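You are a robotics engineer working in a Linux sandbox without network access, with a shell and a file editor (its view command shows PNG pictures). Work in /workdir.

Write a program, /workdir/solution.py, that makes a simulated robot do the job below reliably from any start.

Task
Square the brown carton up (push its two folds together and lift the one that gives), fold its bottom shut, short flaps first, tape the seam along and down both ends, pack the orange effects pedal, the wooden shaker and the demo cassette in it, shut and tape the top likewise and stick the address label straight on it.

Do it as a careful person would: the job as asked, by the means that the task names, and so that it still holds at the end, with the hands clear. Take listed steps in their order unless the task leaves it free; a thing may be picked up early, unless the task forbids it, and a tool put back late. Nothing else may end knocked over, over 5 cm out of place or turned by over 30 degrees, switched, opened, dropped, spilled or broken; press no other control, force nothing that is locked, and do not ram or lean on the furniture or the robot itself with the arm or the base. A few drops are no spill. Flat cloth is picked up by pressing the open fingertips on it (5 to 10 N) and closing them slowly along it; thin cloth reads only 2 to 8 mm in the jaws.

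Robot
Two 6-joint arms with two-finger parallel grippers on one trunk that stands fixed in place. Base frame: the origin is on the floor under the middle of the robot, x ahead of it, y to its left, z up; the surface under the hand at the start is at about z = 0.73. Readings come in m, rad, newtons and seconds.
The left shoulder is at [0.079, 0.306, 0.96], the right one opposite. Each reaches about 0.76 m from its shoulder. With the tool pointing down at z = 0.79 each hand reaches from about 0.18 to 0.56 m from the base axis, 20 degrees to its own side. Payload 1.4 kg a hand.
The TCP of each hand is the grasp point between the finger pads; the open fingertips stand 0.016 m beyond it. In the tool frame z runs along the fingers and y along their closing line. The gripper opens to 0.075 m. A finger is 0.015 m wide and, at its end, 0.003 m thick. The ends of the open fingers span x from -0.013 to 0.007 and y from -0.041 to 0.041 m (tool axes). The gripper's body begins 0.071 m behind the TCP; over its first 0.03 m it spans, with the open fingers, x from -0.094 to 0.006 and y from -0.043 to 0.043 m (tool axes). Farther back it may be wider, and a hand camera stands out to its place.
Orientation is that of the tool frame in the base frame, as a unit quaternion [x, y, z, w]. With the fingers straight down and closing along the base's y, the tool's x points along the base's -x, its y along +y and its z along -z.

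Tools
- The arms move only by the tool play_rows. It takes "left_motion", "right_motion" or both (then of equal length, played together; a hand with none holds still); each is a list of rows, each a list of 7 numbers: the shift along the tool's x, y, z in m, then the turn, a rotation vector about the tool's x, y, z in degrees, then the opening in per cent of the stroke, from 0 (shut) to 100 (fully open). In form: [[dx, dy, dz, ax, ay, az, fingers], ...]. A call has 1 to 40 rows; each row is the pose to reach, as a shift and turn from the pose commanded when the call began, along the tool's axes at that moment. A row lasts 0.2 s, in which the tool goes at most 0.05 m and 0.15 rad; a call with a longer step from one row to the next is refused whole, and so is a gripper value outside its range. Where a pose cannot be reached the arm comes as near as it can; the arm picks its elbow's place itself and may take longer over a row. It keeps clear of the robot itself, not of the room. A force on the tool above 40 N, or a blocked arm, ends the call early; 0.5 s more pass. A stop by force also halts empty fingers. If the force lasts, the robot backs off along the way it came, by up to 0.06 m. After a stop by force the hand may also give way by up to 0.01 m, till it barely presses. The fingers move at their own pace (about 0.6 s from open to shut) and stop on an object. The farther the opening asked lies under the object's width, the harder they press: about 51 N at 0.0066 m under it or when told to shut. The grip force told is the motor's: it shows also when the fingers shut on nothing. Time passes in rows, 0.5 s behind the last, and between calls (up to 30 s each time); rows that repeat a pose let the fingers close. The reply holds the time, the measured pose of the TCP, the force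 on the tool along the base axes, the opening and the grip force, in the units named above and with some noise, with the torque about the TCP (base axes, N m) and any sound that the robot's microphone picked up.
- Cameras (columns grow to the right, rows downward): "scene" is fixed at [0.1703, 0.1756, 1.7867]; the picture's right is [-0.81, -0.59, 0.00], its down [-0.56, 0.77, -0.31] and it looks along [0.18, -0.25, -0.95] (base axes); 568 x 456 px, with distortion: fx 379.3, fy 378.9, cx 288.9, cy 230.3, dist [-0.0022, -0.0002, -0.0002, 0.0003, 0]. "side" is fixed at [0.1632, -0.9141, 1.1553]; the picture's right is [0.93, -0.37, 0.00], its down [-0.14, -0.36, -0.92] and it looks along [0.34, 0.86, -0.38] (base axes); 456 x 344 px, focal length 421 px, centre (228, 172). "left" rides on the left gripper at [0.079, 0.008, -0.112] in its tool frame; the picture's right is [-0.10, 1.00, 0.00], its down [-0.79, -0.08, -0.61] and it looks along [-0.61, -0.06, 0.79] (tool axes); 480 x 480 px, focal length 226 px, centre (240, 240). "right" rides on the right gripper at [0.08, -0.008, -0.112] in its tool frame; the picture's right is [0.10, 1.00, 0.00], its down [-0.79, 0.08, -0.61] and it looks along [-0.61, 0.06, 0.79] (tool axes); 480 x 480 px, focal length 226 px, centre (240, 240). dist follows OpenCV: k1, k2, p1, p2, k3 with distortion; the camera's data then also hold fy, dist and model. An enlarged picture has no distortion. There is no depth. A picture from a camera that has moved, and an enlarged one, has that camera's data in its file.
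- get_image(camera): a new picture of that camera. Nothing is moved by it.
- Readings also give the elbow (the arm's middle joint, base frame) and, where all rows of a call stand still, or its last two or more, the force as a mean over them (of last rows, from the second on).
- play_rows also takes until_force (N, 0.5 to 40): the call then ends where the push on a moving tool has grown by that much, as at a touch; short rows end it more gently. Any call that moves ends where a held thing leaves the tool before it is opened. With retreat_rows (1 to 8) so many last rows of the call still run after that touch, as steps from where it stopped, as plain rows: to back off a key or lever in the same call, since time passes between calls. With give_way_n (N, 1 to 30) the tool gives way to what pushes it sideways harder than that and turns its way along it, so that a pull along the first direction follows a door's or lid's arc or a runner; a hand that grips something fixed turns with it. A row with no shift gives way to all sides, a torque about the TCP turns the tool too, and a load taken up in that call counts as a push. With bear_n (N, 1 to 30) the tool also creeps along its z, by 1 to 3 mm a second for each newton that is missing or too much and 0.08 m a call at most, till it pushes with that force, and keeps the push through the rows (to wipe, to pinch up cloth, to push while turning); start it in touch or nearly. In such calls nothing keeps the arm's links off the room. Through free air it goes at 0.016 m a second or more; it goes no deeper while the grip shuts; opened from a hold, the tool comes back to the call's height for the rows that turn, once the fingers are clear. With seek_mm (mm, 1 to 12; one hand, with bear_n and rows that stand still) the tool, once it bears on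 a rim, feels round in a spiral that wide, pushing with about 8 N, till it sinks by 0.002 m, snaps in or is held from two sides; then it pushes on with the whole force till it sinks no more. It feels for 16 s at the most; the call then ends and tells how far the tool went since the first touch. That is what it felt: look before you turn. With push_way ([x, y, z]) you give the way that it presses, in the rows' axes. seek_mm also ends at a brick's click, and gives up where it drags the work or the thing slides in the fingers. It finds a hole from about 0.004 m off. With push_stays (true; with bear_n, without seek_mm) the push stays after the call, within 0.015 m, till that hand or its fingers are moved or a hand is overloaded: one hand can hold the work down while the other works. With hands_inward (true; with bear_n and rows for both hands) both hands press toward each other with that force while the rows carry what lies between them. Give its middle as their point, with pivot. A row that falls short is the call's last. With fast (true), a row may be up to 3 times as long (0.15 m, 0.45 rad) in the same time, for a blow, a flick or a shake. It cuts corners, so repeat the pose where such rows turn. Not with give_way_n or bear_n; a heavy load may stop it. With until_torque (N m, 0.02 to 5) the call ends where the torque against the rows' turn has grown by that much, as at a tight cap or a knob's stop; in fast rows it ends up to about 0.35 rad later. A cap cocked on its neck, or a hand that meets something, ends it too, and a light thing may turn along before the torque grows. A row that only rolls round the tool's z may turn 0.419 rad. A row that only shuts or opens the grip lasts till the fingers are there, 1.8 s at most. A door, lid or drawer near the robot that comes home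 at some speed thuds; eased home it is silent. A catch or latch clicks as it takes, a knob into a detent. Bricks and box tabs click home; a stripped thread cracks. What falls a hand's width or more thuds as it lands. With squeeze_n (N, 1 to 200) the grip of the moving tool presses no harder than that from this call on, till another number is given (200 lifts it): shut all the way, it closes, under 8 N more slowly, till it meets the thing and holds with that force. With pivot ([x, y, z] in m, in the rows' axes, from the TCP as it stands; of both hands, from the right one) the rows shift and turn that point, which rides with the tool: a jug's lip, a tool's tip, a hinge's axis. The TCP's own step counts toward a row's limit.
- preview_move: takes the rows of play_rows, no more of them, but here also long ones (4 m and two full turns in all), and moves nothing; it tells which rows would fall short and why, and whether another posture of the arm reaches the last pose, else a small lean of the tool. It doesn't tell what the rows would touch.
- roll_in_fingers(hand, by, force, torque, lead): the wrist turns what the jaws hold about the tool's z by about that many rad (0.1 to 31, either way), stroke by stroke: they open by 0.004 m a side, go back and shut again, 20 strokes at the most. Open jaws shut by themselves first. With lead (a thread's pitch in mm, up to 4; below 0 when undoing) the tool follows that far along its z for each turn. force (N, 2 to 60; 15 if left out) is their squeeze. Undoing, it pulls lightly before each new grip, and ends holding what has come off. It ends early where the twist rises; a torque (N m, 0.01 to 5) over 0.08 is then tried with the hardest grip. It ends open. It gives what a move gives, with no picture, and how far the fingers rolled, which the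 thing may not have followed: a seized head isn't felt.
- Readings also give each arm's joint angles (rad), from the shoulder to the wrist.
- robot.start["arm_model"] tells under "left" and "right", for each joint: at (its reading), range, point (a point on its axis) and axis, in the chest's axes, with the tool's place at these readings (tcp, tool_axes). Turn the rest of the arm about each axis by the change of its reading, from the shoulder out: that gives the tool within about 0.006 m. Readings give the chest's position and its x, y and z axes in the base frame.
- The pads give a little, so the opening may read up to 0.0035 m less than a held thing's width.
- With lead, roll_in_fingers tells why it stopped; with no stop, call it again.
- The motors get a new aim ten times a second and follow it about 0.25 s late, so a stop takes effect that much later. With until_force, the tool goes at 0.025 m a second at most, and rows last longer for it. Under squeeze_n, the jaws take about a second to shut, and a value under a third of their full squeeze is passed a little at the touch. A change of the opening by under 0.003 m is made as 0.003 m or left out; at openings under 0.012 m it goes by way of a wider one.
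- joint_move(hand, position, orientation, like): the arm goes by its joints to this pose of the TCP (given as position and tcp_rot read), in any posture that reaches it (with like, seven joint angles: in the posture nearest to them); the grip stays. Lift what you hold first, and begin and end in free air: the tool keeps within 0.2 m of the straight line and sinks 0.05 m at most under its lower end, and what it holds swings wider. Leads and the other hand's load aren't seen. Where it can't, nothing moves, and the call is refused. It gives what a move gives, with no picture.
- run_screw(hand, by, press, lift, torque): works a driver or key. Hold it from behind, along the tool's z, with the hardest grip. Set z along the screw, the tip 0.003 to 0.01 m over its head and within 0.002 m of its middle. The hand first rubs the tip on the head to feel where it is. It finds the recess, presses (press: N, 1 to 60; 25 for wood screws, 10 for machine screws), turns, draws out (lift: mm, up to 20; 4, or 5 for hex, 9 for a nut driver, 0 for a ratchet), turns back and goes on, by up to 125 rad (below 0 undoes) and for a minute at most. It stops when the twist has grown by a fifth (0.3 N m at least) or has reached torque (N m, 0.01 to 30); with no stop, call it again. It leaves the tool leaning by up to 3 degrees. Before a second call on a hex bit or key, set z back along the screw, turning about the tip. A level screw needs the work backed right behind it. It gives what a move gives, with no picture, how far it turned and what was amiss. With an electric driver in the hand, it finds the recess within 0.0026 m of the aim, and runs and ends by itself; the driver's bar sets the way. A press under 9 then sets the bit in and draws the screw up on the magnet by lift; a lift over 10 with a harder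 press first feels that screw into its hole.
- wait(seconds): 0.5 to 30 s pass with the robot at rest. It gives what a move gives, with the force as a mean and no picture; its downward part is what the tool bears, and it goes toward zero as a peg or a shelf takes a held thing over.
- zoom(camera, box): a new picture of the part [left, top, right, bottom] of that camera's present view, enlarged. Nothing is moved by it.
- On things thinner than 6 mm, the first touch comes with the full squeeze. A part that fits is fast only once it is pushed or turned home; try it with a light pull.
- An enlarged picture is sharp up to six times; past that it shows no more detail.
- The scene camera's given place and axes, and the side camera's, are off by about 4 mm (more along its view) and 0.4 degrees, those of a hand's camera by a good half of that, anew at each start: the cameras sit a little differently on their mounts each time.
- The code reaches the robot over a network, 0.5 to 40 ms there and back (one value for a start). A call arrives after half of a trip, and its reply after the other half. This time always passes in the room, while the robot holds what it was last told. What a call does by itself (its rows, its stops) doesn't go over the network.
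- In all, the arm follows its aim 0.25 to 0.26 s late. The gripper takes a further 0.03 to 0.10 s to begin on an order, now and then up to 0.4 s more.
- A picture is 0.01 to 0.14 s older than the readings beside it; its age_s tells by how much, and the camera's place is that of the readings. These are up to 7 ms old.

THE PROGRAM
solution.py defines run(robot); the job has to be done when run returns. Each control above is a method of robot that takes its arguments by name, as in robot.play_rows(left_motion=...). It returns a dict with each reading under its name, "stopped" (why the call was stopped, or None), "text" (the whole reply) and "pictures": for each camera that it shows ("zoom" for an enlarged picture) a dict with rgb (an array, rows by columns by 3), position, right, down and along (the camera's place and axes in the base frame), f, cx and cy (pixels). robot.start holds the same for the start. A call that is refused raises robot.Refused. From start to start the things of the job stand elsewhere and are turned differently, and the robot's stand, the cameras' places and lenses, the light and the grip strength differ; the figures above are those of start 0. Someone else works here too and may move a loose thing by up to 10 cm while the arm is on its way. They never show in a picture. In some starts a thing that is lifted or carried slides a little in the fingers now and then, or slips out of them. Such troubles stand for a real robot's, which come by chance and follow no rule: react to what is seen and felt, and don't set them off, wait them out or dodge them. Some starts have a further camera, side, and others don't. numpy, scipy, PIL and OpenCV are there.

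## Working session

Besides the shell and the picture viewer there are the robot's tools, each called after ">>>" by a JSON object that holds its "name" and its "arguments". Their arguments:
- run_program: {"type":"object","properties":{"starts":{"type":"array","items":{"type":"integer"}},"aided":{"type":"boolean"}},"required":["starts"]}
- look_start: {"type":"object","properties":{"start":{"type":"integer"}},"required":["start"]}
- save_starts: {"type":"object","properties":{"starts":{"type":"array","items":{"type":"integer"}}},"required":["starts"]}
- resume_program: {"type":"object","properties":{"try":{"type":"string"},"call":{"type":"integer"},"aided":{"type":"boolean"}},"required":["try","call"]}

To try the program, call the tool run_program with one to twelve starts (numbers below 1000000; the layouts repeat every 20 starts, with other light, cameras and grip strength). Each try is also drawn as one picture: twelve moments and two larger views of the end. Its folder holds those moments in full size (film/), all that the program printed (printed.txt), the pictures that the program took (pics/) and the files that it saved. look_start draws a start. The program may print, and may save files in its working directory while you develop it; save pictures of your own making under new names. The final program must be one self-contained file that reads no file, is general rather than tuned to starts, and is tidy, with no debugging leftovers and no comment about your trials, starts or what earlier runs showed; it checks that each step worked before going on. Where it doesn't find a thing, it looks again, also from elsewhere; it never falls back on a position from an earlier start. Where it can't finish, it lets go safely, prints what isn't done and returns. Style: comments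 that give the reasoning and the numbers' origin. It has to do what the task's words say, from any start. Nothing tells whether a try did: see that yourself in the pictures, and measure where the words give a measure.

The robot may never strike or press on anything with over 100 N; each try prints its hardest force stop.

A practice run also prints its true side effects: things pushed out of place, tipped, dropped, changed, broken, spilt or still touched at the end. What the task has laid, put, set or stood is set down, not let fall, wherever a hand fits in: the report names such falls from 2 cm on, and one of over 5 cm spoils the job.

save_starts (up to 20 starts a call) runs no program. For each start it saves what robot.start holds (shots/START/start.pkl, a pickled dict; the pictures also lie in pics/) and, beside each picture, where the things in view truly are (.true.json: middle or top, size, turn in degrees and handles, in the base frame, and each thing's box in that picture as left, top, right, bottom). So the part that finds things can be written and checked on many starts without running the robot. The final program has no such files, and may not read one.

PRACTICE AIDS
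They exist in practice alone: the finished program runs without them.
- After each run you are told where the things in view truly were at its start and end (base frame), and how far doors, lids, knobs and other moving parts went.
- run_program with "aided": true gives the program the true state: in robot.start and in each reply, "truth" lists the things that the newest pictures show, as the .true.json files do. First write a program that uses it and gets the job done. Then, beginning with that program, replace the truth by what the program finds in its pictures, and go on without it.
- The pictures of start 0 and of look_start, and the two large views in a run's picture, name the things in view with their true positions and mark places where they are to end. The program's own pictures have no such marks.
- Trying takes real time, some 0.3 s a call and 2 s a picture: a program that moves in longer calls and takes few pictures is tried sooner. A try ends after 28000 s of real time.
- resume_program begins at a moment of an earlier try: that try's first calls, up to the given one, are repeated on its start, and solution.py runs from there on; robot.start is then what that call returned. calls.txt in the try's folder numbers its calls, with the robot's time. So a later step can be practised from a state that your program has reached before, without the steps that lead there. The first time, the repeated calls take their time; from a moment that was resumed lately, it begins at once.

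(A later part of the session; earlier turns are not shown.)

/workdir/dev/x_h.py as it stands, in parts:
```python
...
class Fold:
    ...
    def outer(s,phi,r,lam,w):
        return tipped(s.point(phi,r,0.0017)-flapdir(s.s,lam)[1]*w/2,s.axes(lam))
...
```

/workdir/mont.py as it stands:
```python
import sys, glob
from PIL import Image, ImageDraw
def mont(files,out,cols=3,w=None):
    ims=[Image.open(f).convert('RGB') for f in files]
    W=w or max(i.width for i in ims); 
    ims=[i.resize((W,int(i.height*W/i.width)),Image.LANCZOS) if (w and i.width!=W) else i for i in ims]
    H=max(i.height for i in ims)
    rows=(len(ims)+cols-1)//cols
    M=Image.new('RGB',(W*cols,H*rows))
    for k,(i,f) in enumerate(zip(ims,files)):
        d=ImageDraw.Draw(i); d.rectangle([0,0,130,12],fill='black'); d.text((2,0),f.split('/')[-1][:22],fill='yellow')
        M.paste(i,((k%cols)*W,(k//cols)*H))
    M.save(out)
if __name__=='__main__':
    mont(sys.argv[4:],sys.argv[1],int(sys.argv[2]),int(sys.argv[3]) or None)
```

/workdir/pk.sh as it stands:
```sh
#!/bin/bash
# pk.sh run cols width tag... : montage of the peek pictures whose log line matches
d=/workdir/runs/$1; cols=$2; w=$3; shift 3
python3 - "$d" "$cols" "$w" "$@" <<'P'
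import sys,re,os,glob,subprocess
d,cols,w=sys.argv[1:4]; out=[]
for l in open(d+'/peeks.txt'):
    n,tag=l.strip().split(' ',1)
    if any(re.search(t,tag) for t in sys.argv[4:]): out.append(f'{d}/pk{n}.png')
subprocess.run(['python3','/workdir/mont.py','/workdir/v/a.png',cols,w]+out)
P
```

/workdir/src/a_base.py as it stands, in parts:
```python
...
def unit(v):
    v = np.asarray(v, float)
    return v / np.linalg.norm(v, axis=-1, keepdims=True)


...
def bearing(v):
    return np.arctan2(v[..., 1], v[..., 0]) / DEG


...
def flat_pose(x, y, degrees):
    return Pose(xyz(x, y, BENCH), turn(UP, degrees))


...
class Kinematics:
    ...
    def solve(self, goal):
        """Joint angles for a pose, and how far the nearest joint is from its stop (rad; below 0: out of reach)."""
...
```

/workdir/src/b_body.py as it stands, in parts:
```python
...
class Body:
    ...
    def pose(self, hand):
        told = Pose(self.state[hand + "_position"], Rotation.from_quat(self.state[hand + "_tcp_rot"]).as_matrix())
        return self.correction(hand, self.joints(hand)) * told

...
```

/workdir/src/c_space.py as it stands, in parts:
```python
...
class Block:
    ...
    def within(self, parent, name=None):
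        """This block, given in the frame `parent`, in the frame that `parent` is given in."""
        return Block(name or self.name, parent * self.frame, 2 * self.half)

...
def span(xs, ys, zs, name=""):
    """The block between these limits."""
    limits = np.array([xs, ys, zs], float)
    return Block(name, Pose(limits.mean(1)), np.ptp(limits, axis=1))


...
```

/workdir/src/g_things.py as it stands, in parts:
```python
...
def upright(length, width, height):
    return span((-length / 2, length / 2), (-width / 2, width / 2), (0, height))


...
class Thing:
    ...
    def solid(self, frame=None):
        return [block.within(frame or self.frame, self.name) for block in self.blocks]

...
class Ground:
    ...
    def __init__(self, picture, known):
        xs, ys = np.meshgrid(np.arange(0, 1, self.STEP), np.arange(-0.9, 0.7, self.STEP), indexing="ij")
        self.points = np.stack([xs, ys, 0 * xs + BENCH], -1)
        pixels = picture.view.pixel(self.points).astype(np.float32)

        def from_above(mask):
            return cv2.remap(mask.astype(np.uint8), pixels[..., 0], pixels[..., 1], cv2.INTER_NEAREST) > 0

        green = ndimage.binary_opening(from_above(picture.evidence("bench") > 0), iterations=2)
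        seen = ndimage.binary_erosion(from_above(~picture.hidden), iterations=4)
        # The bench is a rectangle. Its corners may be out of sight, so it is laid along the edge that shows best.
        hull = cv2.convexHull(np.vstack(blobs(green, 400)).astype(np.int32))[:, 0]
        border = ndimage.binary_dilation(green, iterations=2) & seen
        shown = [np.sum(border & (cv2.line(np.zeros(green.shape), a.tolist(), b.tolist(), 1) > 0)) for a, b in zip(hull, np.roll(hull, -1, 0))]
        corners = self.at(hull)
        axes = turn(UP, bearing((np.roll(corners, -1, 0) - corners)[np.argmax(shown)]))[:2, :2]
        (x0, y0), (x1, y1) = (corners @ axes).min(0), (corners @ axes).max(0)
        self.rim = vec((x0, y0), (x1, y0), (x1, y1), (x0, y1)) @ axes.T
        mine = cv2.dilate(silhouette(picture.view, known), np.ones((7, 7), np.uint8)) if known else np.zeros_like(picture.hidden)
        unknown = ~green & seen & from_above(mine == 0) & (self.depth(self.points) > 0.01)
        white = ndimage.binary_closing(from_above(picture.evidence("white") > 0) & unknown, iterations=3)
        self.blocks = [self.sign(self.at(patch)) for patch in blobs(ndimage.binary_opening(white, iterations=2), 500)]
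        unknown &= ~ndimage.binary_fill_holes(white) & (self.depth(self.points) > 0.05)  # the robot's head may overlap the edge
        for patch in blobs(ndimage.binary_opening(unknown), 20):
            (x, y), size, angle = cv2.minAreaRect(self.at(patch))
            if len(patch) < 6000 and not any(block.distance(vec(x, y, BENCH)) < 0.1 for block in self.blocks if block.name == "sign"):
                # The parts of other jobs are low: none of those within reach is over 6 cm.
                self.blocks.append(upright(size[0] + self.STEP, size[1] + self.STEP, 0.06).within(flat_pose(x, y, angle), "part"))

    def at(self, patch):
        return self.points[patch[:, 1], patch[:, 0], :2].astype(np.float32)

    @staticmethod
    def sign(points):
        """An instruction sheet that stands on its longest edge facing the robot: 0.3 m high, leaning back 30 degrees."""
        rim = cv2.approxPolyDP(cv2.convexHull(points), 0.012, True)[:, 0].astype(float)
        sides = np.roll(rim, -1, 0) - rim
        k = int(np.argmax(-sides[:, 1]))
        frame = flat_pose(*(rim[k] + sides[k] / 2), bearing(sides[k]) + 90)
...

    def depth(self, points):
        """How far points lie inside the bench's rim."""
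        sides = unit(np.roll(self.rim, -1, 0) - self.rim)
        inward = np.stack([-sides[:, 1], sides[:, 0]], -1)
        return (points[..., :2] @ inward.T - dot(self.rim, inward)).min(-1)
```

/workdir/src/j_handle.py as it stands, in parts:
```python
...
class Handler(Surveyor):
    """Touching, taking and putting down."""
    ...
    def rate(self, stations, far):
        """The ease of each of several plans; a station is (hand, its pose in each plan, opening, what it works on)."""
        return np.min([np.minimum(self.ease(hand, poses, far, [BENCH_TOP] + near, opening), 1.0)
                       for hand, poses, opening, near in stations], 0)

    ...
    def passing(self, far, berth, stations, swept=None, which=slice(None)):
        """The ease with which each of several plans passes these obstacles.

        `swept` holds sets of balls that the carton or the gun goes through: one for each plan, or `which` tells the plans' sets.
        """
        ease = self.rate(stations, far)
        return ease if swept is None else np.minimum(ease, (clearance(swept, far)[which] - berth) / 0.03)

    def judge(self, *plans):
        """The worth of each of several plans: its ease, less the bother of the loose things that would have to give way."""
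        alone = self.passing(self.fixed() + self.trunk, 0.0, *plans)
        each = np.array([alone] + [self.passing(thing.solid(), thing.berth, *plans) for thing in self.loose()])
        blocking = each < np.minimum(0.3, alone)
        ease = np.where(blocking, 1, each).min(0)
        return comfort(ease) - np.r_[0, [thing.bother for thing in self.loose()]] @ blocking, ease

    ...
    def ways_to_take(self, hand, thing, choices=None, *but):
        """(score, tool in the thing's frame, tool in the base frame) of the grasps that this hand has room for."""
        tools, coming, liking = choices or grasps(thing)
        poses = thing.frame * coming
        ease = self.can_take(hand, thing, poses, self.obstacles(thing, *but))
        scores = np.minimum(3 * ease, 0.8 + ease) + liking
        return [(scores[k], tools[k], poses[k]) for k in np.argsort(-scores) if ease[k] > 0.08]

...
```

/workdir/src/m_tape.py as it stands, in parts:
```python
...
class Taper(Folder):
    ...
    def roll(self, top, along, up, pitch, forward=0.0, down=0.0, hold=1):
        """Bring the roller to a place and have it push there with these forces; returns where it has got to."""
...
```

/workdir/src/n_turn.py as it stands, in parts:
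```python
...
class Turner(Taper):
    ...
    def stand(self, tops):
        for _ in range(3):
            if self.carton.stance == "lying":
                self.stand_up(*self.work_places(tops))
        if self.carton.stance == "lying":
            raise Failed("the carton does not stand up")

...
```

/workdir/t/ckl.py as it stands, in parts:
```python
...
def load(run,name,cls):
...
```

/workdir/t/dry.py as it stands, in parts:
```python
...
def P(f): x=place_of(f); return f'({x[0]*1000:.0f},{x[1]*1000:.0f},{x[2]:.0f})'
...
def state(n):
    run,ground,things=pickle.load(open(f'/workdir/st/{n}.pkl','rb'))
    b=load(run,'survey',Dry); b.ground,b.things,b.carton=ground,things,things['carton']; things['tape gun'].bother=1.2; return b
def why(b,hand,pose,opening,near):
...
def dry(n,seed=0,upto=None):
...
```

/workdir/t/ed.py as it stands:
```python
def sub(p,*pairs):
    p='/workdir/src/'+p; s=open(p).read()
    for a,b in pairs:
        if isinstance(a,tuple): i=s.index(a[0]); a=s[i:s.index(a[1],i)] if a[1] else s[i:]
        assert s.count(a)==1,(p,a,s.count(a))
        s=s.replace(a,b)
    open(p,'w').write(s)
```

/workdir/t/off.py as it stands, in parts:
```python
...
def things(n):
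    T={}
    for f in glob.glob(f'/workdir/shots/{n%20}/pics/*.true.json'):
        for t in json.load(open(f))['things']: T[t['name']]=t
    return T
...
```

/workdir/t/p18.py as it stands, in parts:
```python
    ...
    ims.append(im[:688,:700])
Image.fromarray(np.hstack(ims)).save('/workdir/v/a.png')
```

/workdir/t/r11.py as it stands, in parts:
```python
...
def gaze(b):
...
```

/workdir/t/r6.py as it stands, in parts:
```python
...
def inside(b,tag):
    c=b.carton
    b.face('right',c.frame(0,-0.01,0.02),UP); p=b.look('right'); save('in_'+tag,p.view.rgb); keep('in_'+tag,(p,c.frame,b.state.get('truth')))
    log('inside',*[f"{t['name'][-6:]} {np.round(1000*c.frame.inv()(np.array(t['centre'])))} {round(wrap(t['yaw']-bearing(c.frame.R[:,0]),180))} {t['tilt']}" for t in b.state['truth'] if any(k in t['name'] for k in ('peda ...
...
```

```bash
cd /workdir/t; cat > p21.py <<'EOF'
from ckl import *
V=pickle.load(open('/workdir/runs/106_start18/gaze.pkl','rb')); T=[]
for v in V:
    c=(255*(v.rgb[...,::-1]/255)**0.6).astype(np.uint8).copy()
    for k in range(0,480,50):
        cv2.line(c,(k,0),(k,6),(0,0,255)); cv2.line(c,(0,k),(6,k),(0,0,255)); cv2.putText(c,str(k),(k+2,16),0,.35,(0,0,255)); cv2.putText(c,str(k),(8,k+4),0,.35,(0,0,255))
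    T.append(c[:400]); print(np.round(v.pose.p,2),np.round(v.pose.R[:,0],1))
while len(T)%3: T.append(0*T[0])
cv2.imwrite('/workdir/v/a.png',np.vstack([np.hstack(T[i:i+3]) for i in range(0,len(T),3)]))
EOF
python3 p21.py
```

```text
[ 0.3 -0.3  1.1] [ 0.8  0.6 -0.2]
[ 0.62 -0.3   1.  ] [ 0.3 -0.   0.9]
[ 0.22 -0.6   1.1 ] [0.4 0.5 0.7]
[ 0.45 -0.35  0.92] [0.8 0.4 0.5]
[ 0.2  -0.72  1.  ] [ 0.1  0.9 -0.5]
```

View /workdir/v/a.png

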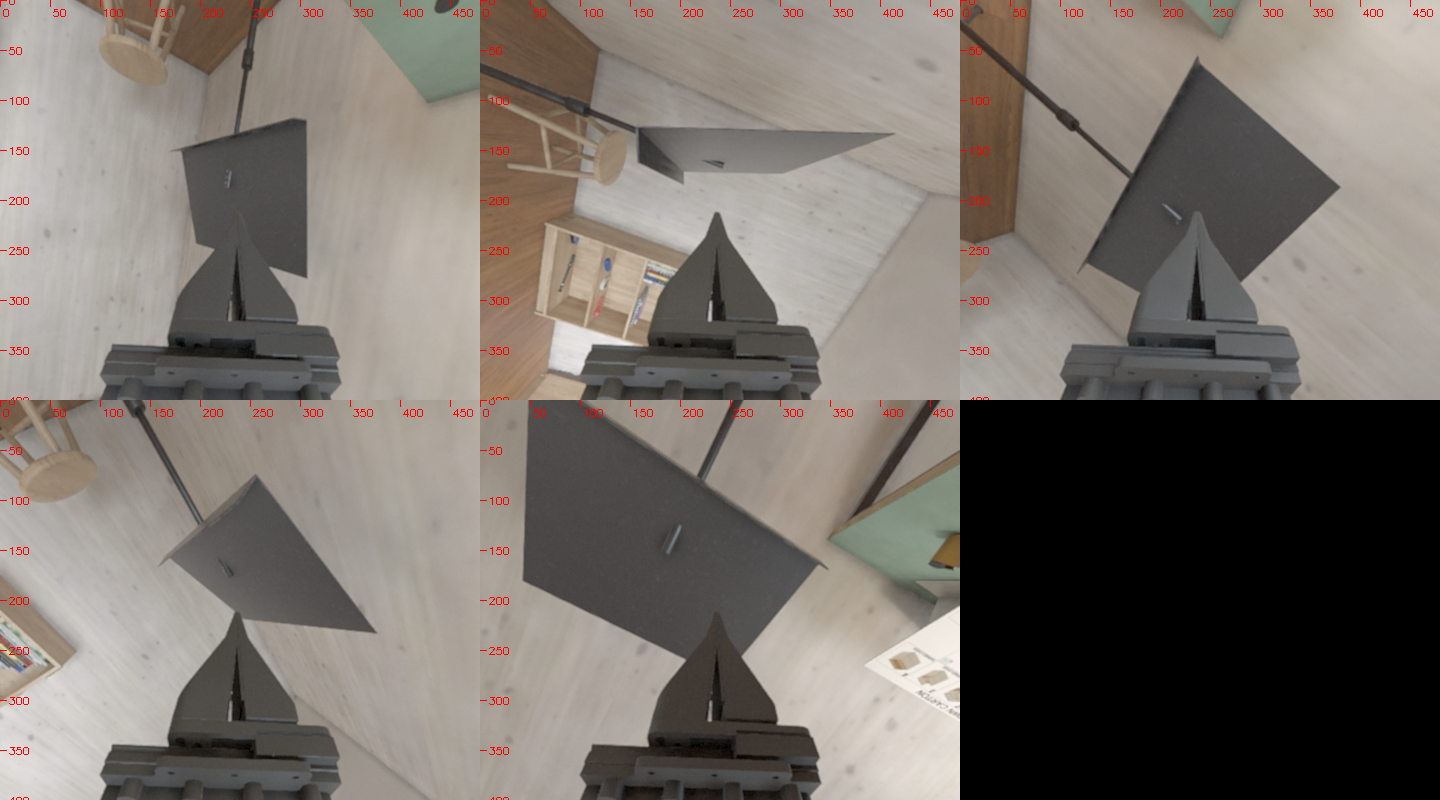

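```bash
cd /workdir/t; cat > p21.py <<'EOF'
from ckl import *
V=pickle.load(open('/workdir/runs/106_start18/gaze.pkl','rb'))
def tri(name,*obs):
    A=0;B=0;R=[(V[k].pose.p,unit(V[k].ray(np.array([u,v],float)))) for k,u,v in obs]
    for p,d in R: M=np.eye(3)-np.outer(d,d); A=A+M; B=B+M@p
    x=np.linalg.solve(A,B); print(name,np.round(x,3),[float(round(np.linalg.norm(np.cross(x-p,d)),3)) for p,d in R]); return x
tri('near low',(0,306,120),(1,158,128),(2,240,63),(3,256,75),(4,340,163))
tri('lip',(0,294,119),(1,158,162),(2,238,57),(4,348,169))
tri('near top',(0,307,277),(1,414,134),(2,380,187),(3,377,233))
tri('far low',(0,182,150),(1,203,172),(2,127,262),(3,167,158))
tri('far top',(0,197,243),(1,303,173),(4,43,180))
tri('bench corner',(0,428,101),(2,262,38),(4,349,139))
EOF
python3 p21.py; grep -n "places\|drag\|^stand\|MARK\|shift" ../runs/105_start18/log.txt | cut -c1-150; grep -n "roll \[-160\|roll \[-140" ../runs/105_start18/log.txt | cut -c1-150; grep -i "stop\|block" ../runs/105_start18/log.txt | cut -c1-150 | head
```

```text
near low [ 0.619 -0.612  0.889] [0.003, 0.002, 0.003, 0.002, 0.002]
lip [ 0.582 -0.605  0.901] [0.003, 0.004, 0.004, 0.001]
near top [ 0.726 -0.63   1.198] [0.005, 0.001, 0.003, 0.002]
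far low [ 0.538 -1.069  0.891] [0.007, 0.005, 0.004, 0.007]
far top [ 0.651 -1.094  1.198] [0.005, 0.003, 0.003]
bench corner [ 0.953 -0.547  0.736] [0.001, 0.005, 0.004]
2:MARK survey call 68 t=83 real 85 MB 213
3:places [  0.46  -0.14 -50.  ] [ 1.05 -0.02]
6:shift tape gun right 3.96 [ 0.4918 -0.3914  3.697 ] [ 0.62 -0.42 45.  ]
38:MARK square call 125 t=181 real 100 MB 243
39:places [  0.44  -0.18 -54.  ] [1.22 0.66]
41:stand [  0.44  -0.18 -54.  ] [  1. -18.   0.] 14
44:MARK stand call 136 t=214 real 31 MB 243
108:places [  0.435  -0.145 -51.606] [0.58 0.58]
109:places [  0.44  -0.18 -54.  ] [1.22 0.66]
111:drag [  0.4349  -0.1448 -51.6064] [  0.44  -0.18 -54.  ] 31
113:places [  0.438  -0.177 -53.689] [1.15 1.15]
114:places [  0.44  -0.18 -54.  ] [1.22 0.66]
115:MARK close1 call 249 t=407 real 148 MB 243
158:MARK seal1 call 325 t=553 real 137 MB 243
166:places [  0.44  -0.2  -58.  ] [1.35 1.21]
167:places [  0.399  -0.18  -59.289] [0.98 0.98]
168:places [  0.44  -0.2  -58.  ] [1.35 1.21]
169:MARK turn call 339 t=595 real 36 MB 243
176:MARK pedal call 360 t=628 real 23 MB 243
177:shift shaker left 3.73 [0.458  0.1892 7.0722] [ 0.4   0.12 30.  ]
181:shift shaker left 3.73 [0.3925 0.1684 4.3813] [ 0.4   0.12 60.  ]
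189:MARK shaker call 408 t=701 real 52 MB 243
190:shift cassette right 2.66 [ 0.6182 -0.0038 89.1552] [  0.38   0.06 -30.  ]
192:shift cassette right 2.66 [ 0.6182 -0.0044 88.2887] [  0.38   0.06 -30.  ]
200:MARK cassette call 457 t=790 real 64 MB 243
201:places [  0.399  -0.18  -59.289] [0.98 0.98]
202:places [  0.44  -0.2  -58.  ] [1.35 1.22]
262:places [  0.398  -0.185 -59.91 ] [0.99 0.99]
263:places [  0.44  -0.2  -58.  ] [1.35 1.22]
264:MARK close2 call 544 t=924 real 103 MB 243
314:MARK seal2 call 627 t=1087 real 155 MB 243
325:MARK label call 674 t=1163 real 60 MB 243
326:shift tape gun right 2.66 [ 0.6246 -0.4096 45.4463] [ 0.4918 -0.3914  3.697 ]
328:shift tape gun right 2.64 [ 0.6245 -0.4095 45.7241] [ 0.4918 -0.3914  3.697 ]
330:MARK tidy call 701 t=1201 real 25 MB 243
122:[266 t=442] roll [-140.  -55.  -10.    0.    0.] [-140.   -0.  -57.] [1. 1. 0.]
271:[561 t=963] roll [-140.  -55.  -10.    0.    0.] [-141.    1.  -52.] [ 0. -0.  0.]
[131 t=201]   !! stopped in row 5 (right hand): the held thing left the tool; the commanded pose is now the measured one
[368 t=641]   !! stopped in row 10 (left hand): the held thing left the tool; the commanded pose is now the measured one
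[492 t=838]   !! stopped in row 2 (right hand): the held thing left the tool; the commanded pose is now the measured one
```

```bash
cd /workdir/t; cat > /tmp/e1.py <<'EOF'
from ed import sub
sub('g_things.py',
("""                self.blocks.append(upright(size[0] + self.STEP, size[1] + self.STEP, 0.06).within(flat_pose(x, y, angle), "part"))
""","""                self.blocks.append(upright(size[0] + self.STEP, size[1] + self.STEP, 0.06).within(flat_pose(x, y, angle), "part"))
        self.blocks.append(self.beside())

    def beside(self):
        \"\"\"Room to be left alone off the bench's right end, out of the scene camera's sight: a music stand's desk is there.

        Pictures of the hand's camera put it from 0.33 m behind the bench's front edge and 57 mm off its end.
        \"\"\"
        corner, far = np.roll(self.rim, -1 - int(self.inside(np.zeros(3)).argmin()), 0)[:2]
        return span((0.31, 0.5), (-0.6, -0.05), (0.14, 0.5)).within(flat_pose(*corner, bearing(far - corner)), "desk")
"""),
('''    def depth(self, points):
        """How far points lie inside the bench's rim."""
''','''    def inside(self, points):
        """How far points lie inside each of the bench's four edges."""
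'''),
("""        return (points[..., :2] @ inward.T - dot(self.rim, inward)).min(-1)
""","""        return points[..., :2] @ inward.T - dot(self.rim, inward)

    def depth(self, points):
        return self.inside(points).min(-1)
"""))
sub('../t/dry.py',("things['tape gun'].bother=1.2; return b","things['tape gun'].bother=1.2; ground.blocks.append(ground.beside()); return b"))
EOF
PYTHONPATH=. python3 /tmp/e1.py; grep -n "def ease" -A22 ../src/c_space.py; timeout 550 python3 dry.py 18 12 4 19 2>&1 | cut -c1-700
```

```text
204:    def ease(self, hand, poses, far, near=(), opening=None):
205-        """How well poses suit the arm: 1 with 0.35 rad to every joint's stop and 3 cm of room, 0 at the limit.
206-
207-        What the fingers work on is `near`: to that, the gap need only grow with the distance from their tips.
208-        """
209-        if poses.p.size > 3 * 800:
210-            return in_parts(lambda k: self.ease(hand, poses[k], far, near, opening), np.arange(len(poses.p)), size=800)
211-        q, margin = self.arm[hand].solve(poses)
212-        balls = arm_balls(self.arm[hand], q, self.carried(hand, opening))
213-        room = np.minimum(clearance(balls, list(far) + self.trunk), self.body_gap(hand, q)) / 0.03
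214-        back = np.linalg.norm(balls[..., 8:, :3] - poses(0, 0, TIP)[..., None, :], axis=-1)
215-        close = (gaps(balls[..., 8:, :], near) / np.minimum(0.3 * back, 0.025)).min(-1)
216-        return np.minimum(np.minimum(room, close), margin / 0.35)
217-
218-    def travel(self, hand, goal, obstacles, speed=0.24):
219-        """Take a hand to a pose through free air, 3 cm clear of everything where its ends allow that."""
220-        arm, carried = self.arm[hand], self.carried(hand, max(self.width(hand), self.grip[hand]))
221-        obstacles = list(obstacles) + self.trunk + [self.other(hand)]
222-        (start, _), (end, margin) = arm.solve(self.cmd[hand]), arm.solve(goal)
223-        if margin < -0.02:
224-            raise Failed(f"the {hand} arm does not reach its goal")
225-
226-        def room(q):
18:0 ok 60s 179MB |square pe gun:r2.58->(600,-480,0) spread0.03,0.0,0 |stand @(440,-180,-54) |seal1 pe gun:r3.55->(480,-420,45) |turn drag->(480,-120,-50) @(480,-120,-50) |shaker shaker:l3.73->(400,120,30) |cassette uncover2.23/1.3/1.0 drag->(400,-160,-50) ssette:r2.52->(440,40,-30) |close2 drag->(480,-120,-50) |tidy pe gun:r3.0->(492,-391,4)
   !! out of reach ['right'] -0.05
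   !! out of reach ['right'] -0.04
12:0 ok 65s 166MB |square pe gun:r3.15->(300,-460,-75)  pedal:r1.09->(440,-620,90) ssette:r2.69->(620,-180,45) spread0.09,-0.04,0 |stand @(400,-160,-62) |close1 drag->(460,-120,-54) |turn drag->(400,-160,-62) @(400,-160,-62) |shaker shaker:l2.73->(400,100,30) |cassette ssette:r2.56->(420,-380,30) |tidy pe gun:r2.42->(296,-332,-44)
4:0 ok 62s 170MB |square spread0.06,0.0,0 |stand @(420,-140,-58) |close1 drag->(440,-180,-54) |seal1 pe gun:r3.94->(440,-440,45) |turn drag->(420,-160,-58) @(420,-160,-58) |pedal  pedal:l3.38->(420,120,30) |shaker shaker:l3.64->(320,180,60) |cassette ssette:l1.51->(320,40,60) |tidy pe gun:r3.0->(440,-419,15)
19:0 ok 63s 174MB |square  pedal:l3.8->(280,160,-75) spread0.06,0.0,0 |stand @(440,-200,-54) |close1 [arr 0.16] |seal1 pe gun:r3.77->(380,-500,30) |turn @(429,-205,-54) |shaker shaker:l3.58->(380,120,60) |cassette ssette:l1.95->(280,-60,75) |tidy pe gun:r3.0->(448,-466,4)
```

```bash
cd /workdir; grep -v '^\[\|^  \|^$' runs/105_start17/log.txt | cut -c1-140 | head -32; ./pk.sh 105_start17 3 420 failed over >/dev/null 2>&1; cat runs/105_start17/peeks.txt
```

```text
errors eff [-2. -9.] 0.8 sha [-1. -9.] 0.1 cas [-3. -8.] 0.6 lab [-2. -9.] 0.1
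MARK survey call 66 t=95 real 85 MB 203
places [  0.38  -0.24 -66.  ] [0.78 0.06]
arrange 84 0.34 1.07 [1.0, 1.0, 1.0, 0.61, 0.67, 0.62]
spread 0.004 [ 0.4  0.6 -1. ] [ 1.   1.3 -1. ] 0.03 0.0 -12
confirm carton 0.37 [-2.2 -0.2  0.8]
arrange 84 0.31 1.05 [1.0, 1.0, 1.0, 0.61, 0.67, 0.61]
spread 0.004 [ 0.4  0.6 -1. ] [ 1.   1.3 -1. ] 0.03 0.0 -12
landed left -0.0019 [-0.112  0.002  0.001]
landed right -0.0018 [0.266 0.004 0.002]
radius 0.058775780142978656
arrange 41 0.44 1.16 [0.99, 1.0, 1.0, 1.0, 1.0, 1.0]
spread -0.022 [ 0.7  0.3 -1. ] [ 0.7  0.9 -1. ] 0.06 0.04 0
resync right 0.013 0.07
confirm carton 0.56 [-1.9  0.3  0.1]
landed left -0.0029 [-0.108 -0.022  0.   ]
landed right -0.0025 [ 0.267 -0.021  0.002]
radius 0.1511288987238196
arrange 41 0.44 1.16 [1.0, 1.0, 1.0, 1.0, 1.0, 1.0]
spread -0.022 [ 0.7  0.3 -1. ] [ 0.7  0.9 -1. ] 0.06 0.04 0
resync right 0.044 0.05
confirm carton 0.54 [ 1.2  1.2 -1.5]
landed left -0.0026 [-0.089 -0.012  0.   ]
landed right -0.003 [ 0.279 -0.023  0.001]
radius 0.15189227255446483
MARK square call 166 t=269 real 192 MB 203
places [  0.38  -0.24 -66.  ] [0.78 0.06]
arrange 41 0.97 0.78 [1.0, 1.0, 1.0, 1.0, 0.97, 1.0]
arrange 41 0.97 -8.22 [1.0, 1.0, 1.0, 1.0, 0.97, 1.0]
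arrange 41 0.97 -17.22 [1.0, 1.0, 1.0, 1.0, 0.97, 1.0]
arrange 41 0.97 -26.22 [1.0, 1.0, 1.0, 1.0, 0.97, 1.0]
TROUBLE 11, in <lambda>
091 40
113 40
146 40
153 104
160 over
182 failed
```

```bash
cd /workdir; grep ' push \|radius\|!!' runs/105_start17/log.txt | cut -c1-120 | head -26; grep -n "berth" src/g_things.py src/h_survey.py | head; cd t; cat > p20.py <<'EOF'
from dry import *
b=load('105_start17','square',Dry); b.noise=np.random.default_rng(0); b.nz=0; b.lie=0
print({k:P(t.frame) for k,t in b.things.items()})
def arr(s,stations,liking,*sw):
    worth,ease=s.judge(stations,*sw); c=s.things['cassette']; p=s.passing(c.solid(),c.berth,stations,*sw); k=int((worth+liking).argmax())
    print(p[k],p.max(),np.round(np.sort(p[ease>0.2])[::-50][:10],2), s.rate(stations,c.solid())[k]); print(len(s.ways_to_take('right',c)),len(s.ways_to_take('left',c))); raise SystemExit
Handler.arrange=arr
b.stand((FIRST_TOP,SECOND_TOP))
EOF
python3 p20.py
```

```text
[84 t=140] push 4 0 [-0.109  0.002  0.003] [0.256 0.004 0.003]
[85 t=142] push 10 0 [-0.107  0.003  0.004] [0.253 0.002 0.003]
[86 t=144] push 13 0 [-0.106  0.003  0.004] [ 0.25  -0.     0.011]
[87 t=146]   !! stopped in row 5 (left hand): the arm was blocked (hand on something outside); the commanded pose is now
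[87 t=146] push 16 8 [-0.11   0.002  0.002] [0.259 0.007 0.02 ]
[88 t=149] push 16 15 [-0.027  0.001  0.056] [ 0.165 -0.043  0.059]
[89 t=151] push 12.8 25 [-0.028  0.002  0.054] [ 0.172 -0.036  0.076]
[90 t=153] push 9.6 40 [-0.045  0.003  0.041] [ 0.168 -0.03   0.099]
radius 0.058775780142978656
[92 t=155] push 5 20 [-0.072  0.005  0.023] [ 0.211 -0.016  0.058]
[93 t=158] push 0 0 [-0.104  0.004  0.003] [ 0.244 -0.004  0.011]
[106 t=179] push 4 0 [-0.103 -0.02   0.003] [ 0.26  -0.022  0.004]
[107 t=181] push 10 0 [-0.101 -0.019  0.004] [ 0.258 -0.024  0.003]
[108 t=183] push 17 0 [-0.1   -0.018  0.004] [ 0.254 -0.026  0.01 ]
[109 t=184]   !! ["right hand out of reach, approached as far as the arm can: row 2 (row 2: the arm would meet the robot
[109 t=184] push 20 8 [-0.1   -0.018  0.005] [ 0.254 -0.026  0.012]
[110 t=185]   !! ["right hand out of reach, approached as far as the arm can: row 1 (row 1: the arm would meet the robot
[110 t=185] push 20 15 [-0.1   -0.018  0.005] [ 0.254 -0.026  0.012]
[111 t=186]   !! ["right hand out of reach, approached as far as the arm can: row 1 (row 1: the arm would meet the robot
[111 t=186] push 16.0 25 [-0.1   -0.018  0.005] [ 0.254 -0.026  0.012]
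[112 t=187] push 12.0 40 [-0.101 -0.02   0.004] [ 0.248 -0.016  0.047]
radius 0.1511288987238196
[114 t=190] push 5 20 [-0.102 -0.02   0.003] [ 0.259 -0.019  0.011]
[115 t=193] push 0 0 [-0.102 -0.021  0.005] [ 0.265 -0.016 -0.   ]
[139 t=222] push 4 0 [-0.097 -0.021  0.004] [ 0.265 -0.023  0.002]
[140 t=224] push 10 0 [-0.099 -0.021  0.004] [ 0.26  -0.025  0.001]
src/g_things.py:24:    berth = 0.0  # the further room that it needs from the moving carton
src/g_things.py:225:    cassette.berth = 0.03  # it stands on edge and falls at a touch, and a sliding carton strays by that much
{'carton': '(406,-218,-98)', 'effects pedal': '(345,47,-3)', 'cassette': '(562,-218,93)', 'tape gun': '(422,-527,9)', 'label': '(498,96,0)', 'shaker': '(285,133,9)'}
0.0814783923446416 0.0814783923446416 [ 0.08 -0.63 -1.4  -1.59] 0.9748256165445004
0 0
```

```bash
cd /workdir; grep '!!' runs/105_start17/log.txt | cut -c1-400 | head -4; grep -h 'would meet' runs/10[0-5]*/log.txt | sed 's/.*would meet//' | cut -c1-110 | sort | uniq -c | sort -rn | head; grep -l 'would meet' runs/10[0-5]*/log.txt; grep -n "def guard" -A12 src/*.py; grep -n "def allowed" -A12 src/*.py;  grep -n "^LAG" src/*.py; grep -n "def body_gap" -A8 src/c_space.py
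```

```text
[87 t=146]   !! stopped in row 5 (left hand): the arm was blocked (hand on something outside); the commanded pose is now the m
[109 t=184]   !! ["right hand out of reach, approached as far as the arm can: row 2 (row 2: the arm would meet the robot's body; short by 0.008 m and 0.017 rad)"]
[110 t=185]   !! ["right hand out of reach, approached as far as the arm can: row 1 (row 1: the arm would meet the robot's body; short by 0.005 m and 0.0 rad)"]
[111 t=186]   !! ["right hand out of reach, approached as far as the arm can: row 1 (row 1: the arm would meet the robot's body; short by 0.007 m and 0.0 rad)"]
      1  the robot's body; short by 0.008 m and 0.017 rad)"]
      1  the robot's body; short by 0.008 m and 0.0 rad)"]
      1  the robot's body; short by 0.007 m and 0.0 rad)"]
      1  the robot's body; short by 0.006 m and 0.0 rad)"]
      1  the robot's body; short by 0.005 m and 0.0 rad)"]
      1  the robot's body; short by 0.003 m and 0.017 rad)"]
runs/101_start16/log.txt
runs/105_start17/log.txt
src/c_space.py:189:    def guard(self, hand, command):
src/c_space.py-190-        """An arm as the robot takes it when it keeps the two apart: as commanded and read, fingers open, links 14 mm thicker.
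src/c_space.py-191-
src/c_space.py-192-        That agrees with preview_move to about 15 mm.
src/c_space.py-193-        """
src/c_space.py-194-        balls = arm_balls(self.read[hand], self.arm[hand].solve(command)[0], hand_balls(0.075)[np.r_[0:48:3, 48:68]])
src/c_space.py-195-        balls[..., -11:, 3] += 0.014
src/c_space.py-196-        return balls
src/c_space.py-197-
src/c_space.py-198-    def other(self, hand):
src/c_space.py-199-        """The other arm as an obstacle."""
src/c_space.py-200-        h = HANDS[hand == "left"]
src/c_space.py-201-        return Cloud(h + " arm", np.vstack([arm_balls(self.arm[h], self.joints(h), self.carried(h))[20:],
src/b_body.py:135:    def allowed(self, paths):
src/b_body.py-136-        """Whether the robot would let the hands go through these equally long lists of poses."""
src/b_body.py-137-        rows = [{h: (pose, self.grip[h]) for h, pose in zip(paths, poses)} for poses in zip(*paths.values())]
src/b_body.py-138-        return "fall short" not in self.robot.preview_move(**self.motions(rows))["text"]
src/b_body.py-139-
src/b_body.py-140-    def play(self, rows, options):
src/b_body.py-141-        """Play up to 40 rows, and work out where the robot's commands have been left."""
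src/b_body.py-142-        before = {h: self.pose(h) for h in HANDS}
src/b_body.py-143-        reply = self.call("play_rows", **self.motions(rows), **options)
src/b_body.py-144-        stopped = reply["stopped"]
src/b_body.py-145-        found = re.search(r"row (\d+)", stopped or "")
src/b_body.py-146-        last = min(int(found.group(1)), len(rows)) if found else len(rows)
src/b_body.py-147-        if stopped and "now the measured one" in reply["text"]:
src/a_base.py:16:LAG = 0.09  # how far a hand may lag its command: from 0.1 m on, the robot takes the arm for blocked
184:    def body_gap(self, hand, q):
185-        """How much nearer to its body the robot would let an arm come."""
186-        pose, points, _ = self.arm[hand].chain(q)
187-        return clearance(np.concatenate([placed(GUARD, pose), sized(points[..., 3:4, :], 0.074)], -2), self.core) - 0.004
188-
189-    def guard(self, hand, command):
190-        """An arm as the robot takes it when it keeps the two apart: as commanded and read, fingers open, links 14 mm thicker.
191-
192-        That agrees with preview_move to about 15 mm.
```

```bash
cd /workdir; awk '/MARK close1/{f=1} f' runs/105_start9/log.txt | grep -v '^  \|^$' | cut -c1-150 | head -70; tail -12 runs/105_start9/peeks.txt | cut -c1-120
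```

```text
MARK close1 call 237 t=405 real 178 MB 204
arrange 0 0.25 0.98 [1.0, 1.0, 0.73, 0.25, 0.87, 1.0, 0.89]
shift tape gun right 3.97 [ 0.4256 -0.5692  9.2394] [ 0.42 -0.56 30.  ]
confirm tape gun 0.87 [ 4.5 -3.2  0.5]
[245 t=417] taken tape gun right 0.0218 [ 0.26  0.   -0.97]
confirm tape gun 0.98 [ 0.8 -3.7  0.7]
[261 t=441] taken tape gun right 0.0218 [ 0.26  0.   -0.97]
holder 0.88 [ 0.64 -0.   -0.77]
flaps hold it up 3.0 [84. 90. 66. 15.]
[267 t=459] peek held [-0.0365 -0.0052  0.1769] [-1.   3.2 15.1] th=88 bbf=16 fbf=90 lbf=93 rbf=90 [0.293, -0.255, 0.856] -70 90
[268 t=462] roll [-140.  -55.  -10.    0.    0.] [-140.   -2.  -54.] [0. 0. 1.]
[269 t=464] roll [-118.  -62.  -10.    2.    0.] [-123.    0.  -62.] [3. 0. 0.]
[270 t=466] roll [-120.  -62.  -10.    8.    0.] [-112.   -2.  -61.] [ 6. -0. -0.]
[271 t=468] roll [-120.    0.  -10.    6.    0.] [-113.   -3.   -2.] [ 6. -1.  0.]
[272 t=468] peek leg th=90 bbf=16 fbf=90 lbf=93 rbf=90 [0.293, -0.255, 0.856] -70 90
[273 t=471] roll [-120.    4.  -10.    0.    0.] [-118.    0.    6.] [2. 0. 0.]
[274 t=472] roll [-108.   24.  -10.    0.    0.] [-108.   -0.   21.] [ 0. -0. -1.]
[275 t=473] roll [-100.   18.  -10.    0.    0.] [-101.   -1.   19.] [1. 1. 1.]
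[276 t=474] roll [-100.   12.  -10.    0.    7.] [-101.   -4.    9.] [2. 1. 6.]
[277 t=477] roll [-41.   9.  -8.   1.   7.] [-44.   0.   9.] [3. 1. 7.]
[278 t=477] peek first end th=91 bbf=16 fbf=90 lbf=93 rbf=90 [0.293, -0.255, 0.856] -70 90
[282 t=490] roll [20.  9. 15.  1.  7.] [22.  1.  9.] [1. 0. 6.]
[283 t=493] roll [50.  9. 35.  1.  7.] [52. -1.  8.] [1. 0. 6.]
[284 t=496] roll [70.  8. 55.  1.  7.] [68. -2.  7.] [ 1. -1.  6.]
[285 t=500] roll [85.  7. 78.  1.  7.] [85. -0.  5.] [ 2. -1.  6.]
[286 t=500] peek top th=90 bbf=16 fbf=90 lbf=93 rbf=90 [0.292, -0.255, 0.856] -70 90
anchor [0.33] [  0.06 -30.    65.   -30.  ]
[290 t=507] peek anchor [-0.0913  0.0537  0.1158] [ 2.1 -0.8  0.1] th=88 bbf=15 fbf=52 lbf=124 rbf=86 btf=-2 [0.226, -0.216, 0.856] -86 90
[291 t=508] roll [91.  5. 78.  1.  6.] [ 97.   1. -16.] [ 1. -2.  3.]
[292 t=510] roll [114. -16.  78.  -2.   0.] [102.  -9.  -5.] [1. 1. 1.]
[293 t=511] roll [102. -16.  78.  -6.   1.] [ 73. -24.   5.] [ 1. -1.  1.]
[294 t=513] roll [102. -42.  64.  -6.   1.] [ 55. -28. -11.] [-1. -1.  1.]
[295 t=515] roll [102. -69.  50.  -6.   1.] [ 35. -32. -36.] [-2. -0. -0.]
[296 t=515] peek second end [-0.099   0.0478  0.1092] [ 0.1 -0.2  1.1] th=88 bbf=16 fbf=52 lbf=104 rbf=86 [0.22, -0.214, 0.86] -84 91
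[297 t=518] roll [ 35. -36.  42.  -3.   0.] [  3. -16. -27.] [ 0. -0. -0.]
[298 t=520] roll [ 35. -36.  33.  -3.   0.] [  0. -18. -34.] [-1. -1. -0.]
[299 t=523] roll [ 70. -36.  45.   0.   0.] [ 57.  -7. -34.] [ 0. -1. -0.]
[300 t=523] peek cut th=88 bbf=16 fbf=52 lbf=104 rbf=86 [0.247, -0.236, 0.869] -67 95
[311 t=547] track 0.71 [  0.359  -0.234 -69.415] 96 [90. 90. 90. 90.] | true th=88 rbf=86 [0.486, -0.184, 0.856] -119 90 err [-58. -17.   1.] 49.6
[312 t=547] track 0.75 [  0.359  -0.234 -69.415] 96 [90. 90. 90. 90.] | true th=88 rbf=86 [0.486, -0.184, 0.856] -119 90 err [-58. -17.   1.] 49.6
[313 t=547] track 0.57 [  0.359  -0.234 -69.415] 96 [90. 90. 90. 90.] | true th=88 rbf=86 [0.486, -0.184, 0.856] -119 90 err [-58. -17.   1.] 49.6
TROUBLE Traceback (most recent call last):
a_base.Failed: the carton does not lie or stand as it should
[318 t=558] track 0.69 [  0.359  -0.234 -69.415] 96 [90. 90. 90. 90.] | true th=88 fbf=51 rbf=86 [0.486, -0.184, 0.856] -119 90 err [-58. -17.   1.] 4
[319 t=558] track 0.75 [  0.359  -0.234 -69.415] 96 [90. 90. 90. 90.] | true th=88 fbf=51 rbf=86 [0.486, -0.184, 0.856] -119 90 err [-58. -17.   1.] 4
[320 t=558] track 0.68 [   0.536   -0.215 -119.917] 89 [90. 90. 90. 90.] | true th=88 fbf=51 rbf=86 [0.486, -0.184, 0.856] -119 90 err [ 48. -34.  29.
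TROUBLE Traceback (most recent call last):
a_base.Failed: the carton does not lie or stand as it should
[325 t=566] track 0.68 [   0.536   -0.215 -119.917] 89 [90. 90. 90. 90.] | true th=88 fbf=51 rbf=86 [0.486, -0.184, 0.856] -119 90 err [ 48. -34.  29.
[326 t=566] track 0.79 [   0.536   -0.215 -119.917] 89 [90. 90. 90. 90.] | true th=88 fbf=51 rbf=86 [0.486, -0.184, 0.856] -119 90 err [ 48. -34.  29.
[327 t=566] track 0.68 [   0.536   -0.215 -119.917] 89 [90. 90. 90. 90.] | true th=88 fbf=51 rbf=86 [0.486, -0.184, 0.856] -119 90 err [ 48. -34.  29.
TROUBLE Traceback (most recent call last):
a_base.Failed: the carton does not lie or stand as it should
[332 t=573] track 0.68 [   0.536   -0.215 -119.917] 89 [90. 90. 90. 90.] | true th=88 fbf=51 rbf=86 [0.486, -0.184, 0.856] -119 90 err [ 48. -34.  29.
[333 t=573] track 0.8 [   0.537   -0.215 -120.736] 88 [90. 90. 90. 90.] | true th=88 fbf=51 rbf=86 [0.486, -0.184, 0.856] -119 90 err [ 48. -35.  29.]
[334 t=573] track 0.68 [   0.537   -0.215 -120.736] 88 [90. 90. 90. 90.] | true th=88 fbf=51 rbf=86 [0.486, -0.184, 0.856] -119 90 err [ 48. -35.  29.
TROUBLE Traceback (most recent call last):
a_base.Failed: the carton does not lie or stand as it should
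Traceback (most recent call last):
a_base.Failed: the carton does not lie or stand as it should
[335 t=573] peek failed th=88 fbf=51 rbf=86 [0.486, -0.184, 0.856] -119 90
091 104
098 over
124 trued [-0.63  0.6  -0.5 ] [-1.8 -0.3  1. ] [2.3 0.3 0.5]
180 short held [-0. -3.  1.] [-0.2262  0.2566 -0.9397]
267 held [-0.0365 -0.0052  0.1769] [-1.   3.2 15.1]
272 leg
278 first end
286 top
290 anchor [-0.0913  0.0537  0.1158] [ 2.1 -0.8  0.1]
296 second end [-0.099   0.0478  0.1092] [ 0.1 -0.2  1.1]
300 cut
335 failed
```

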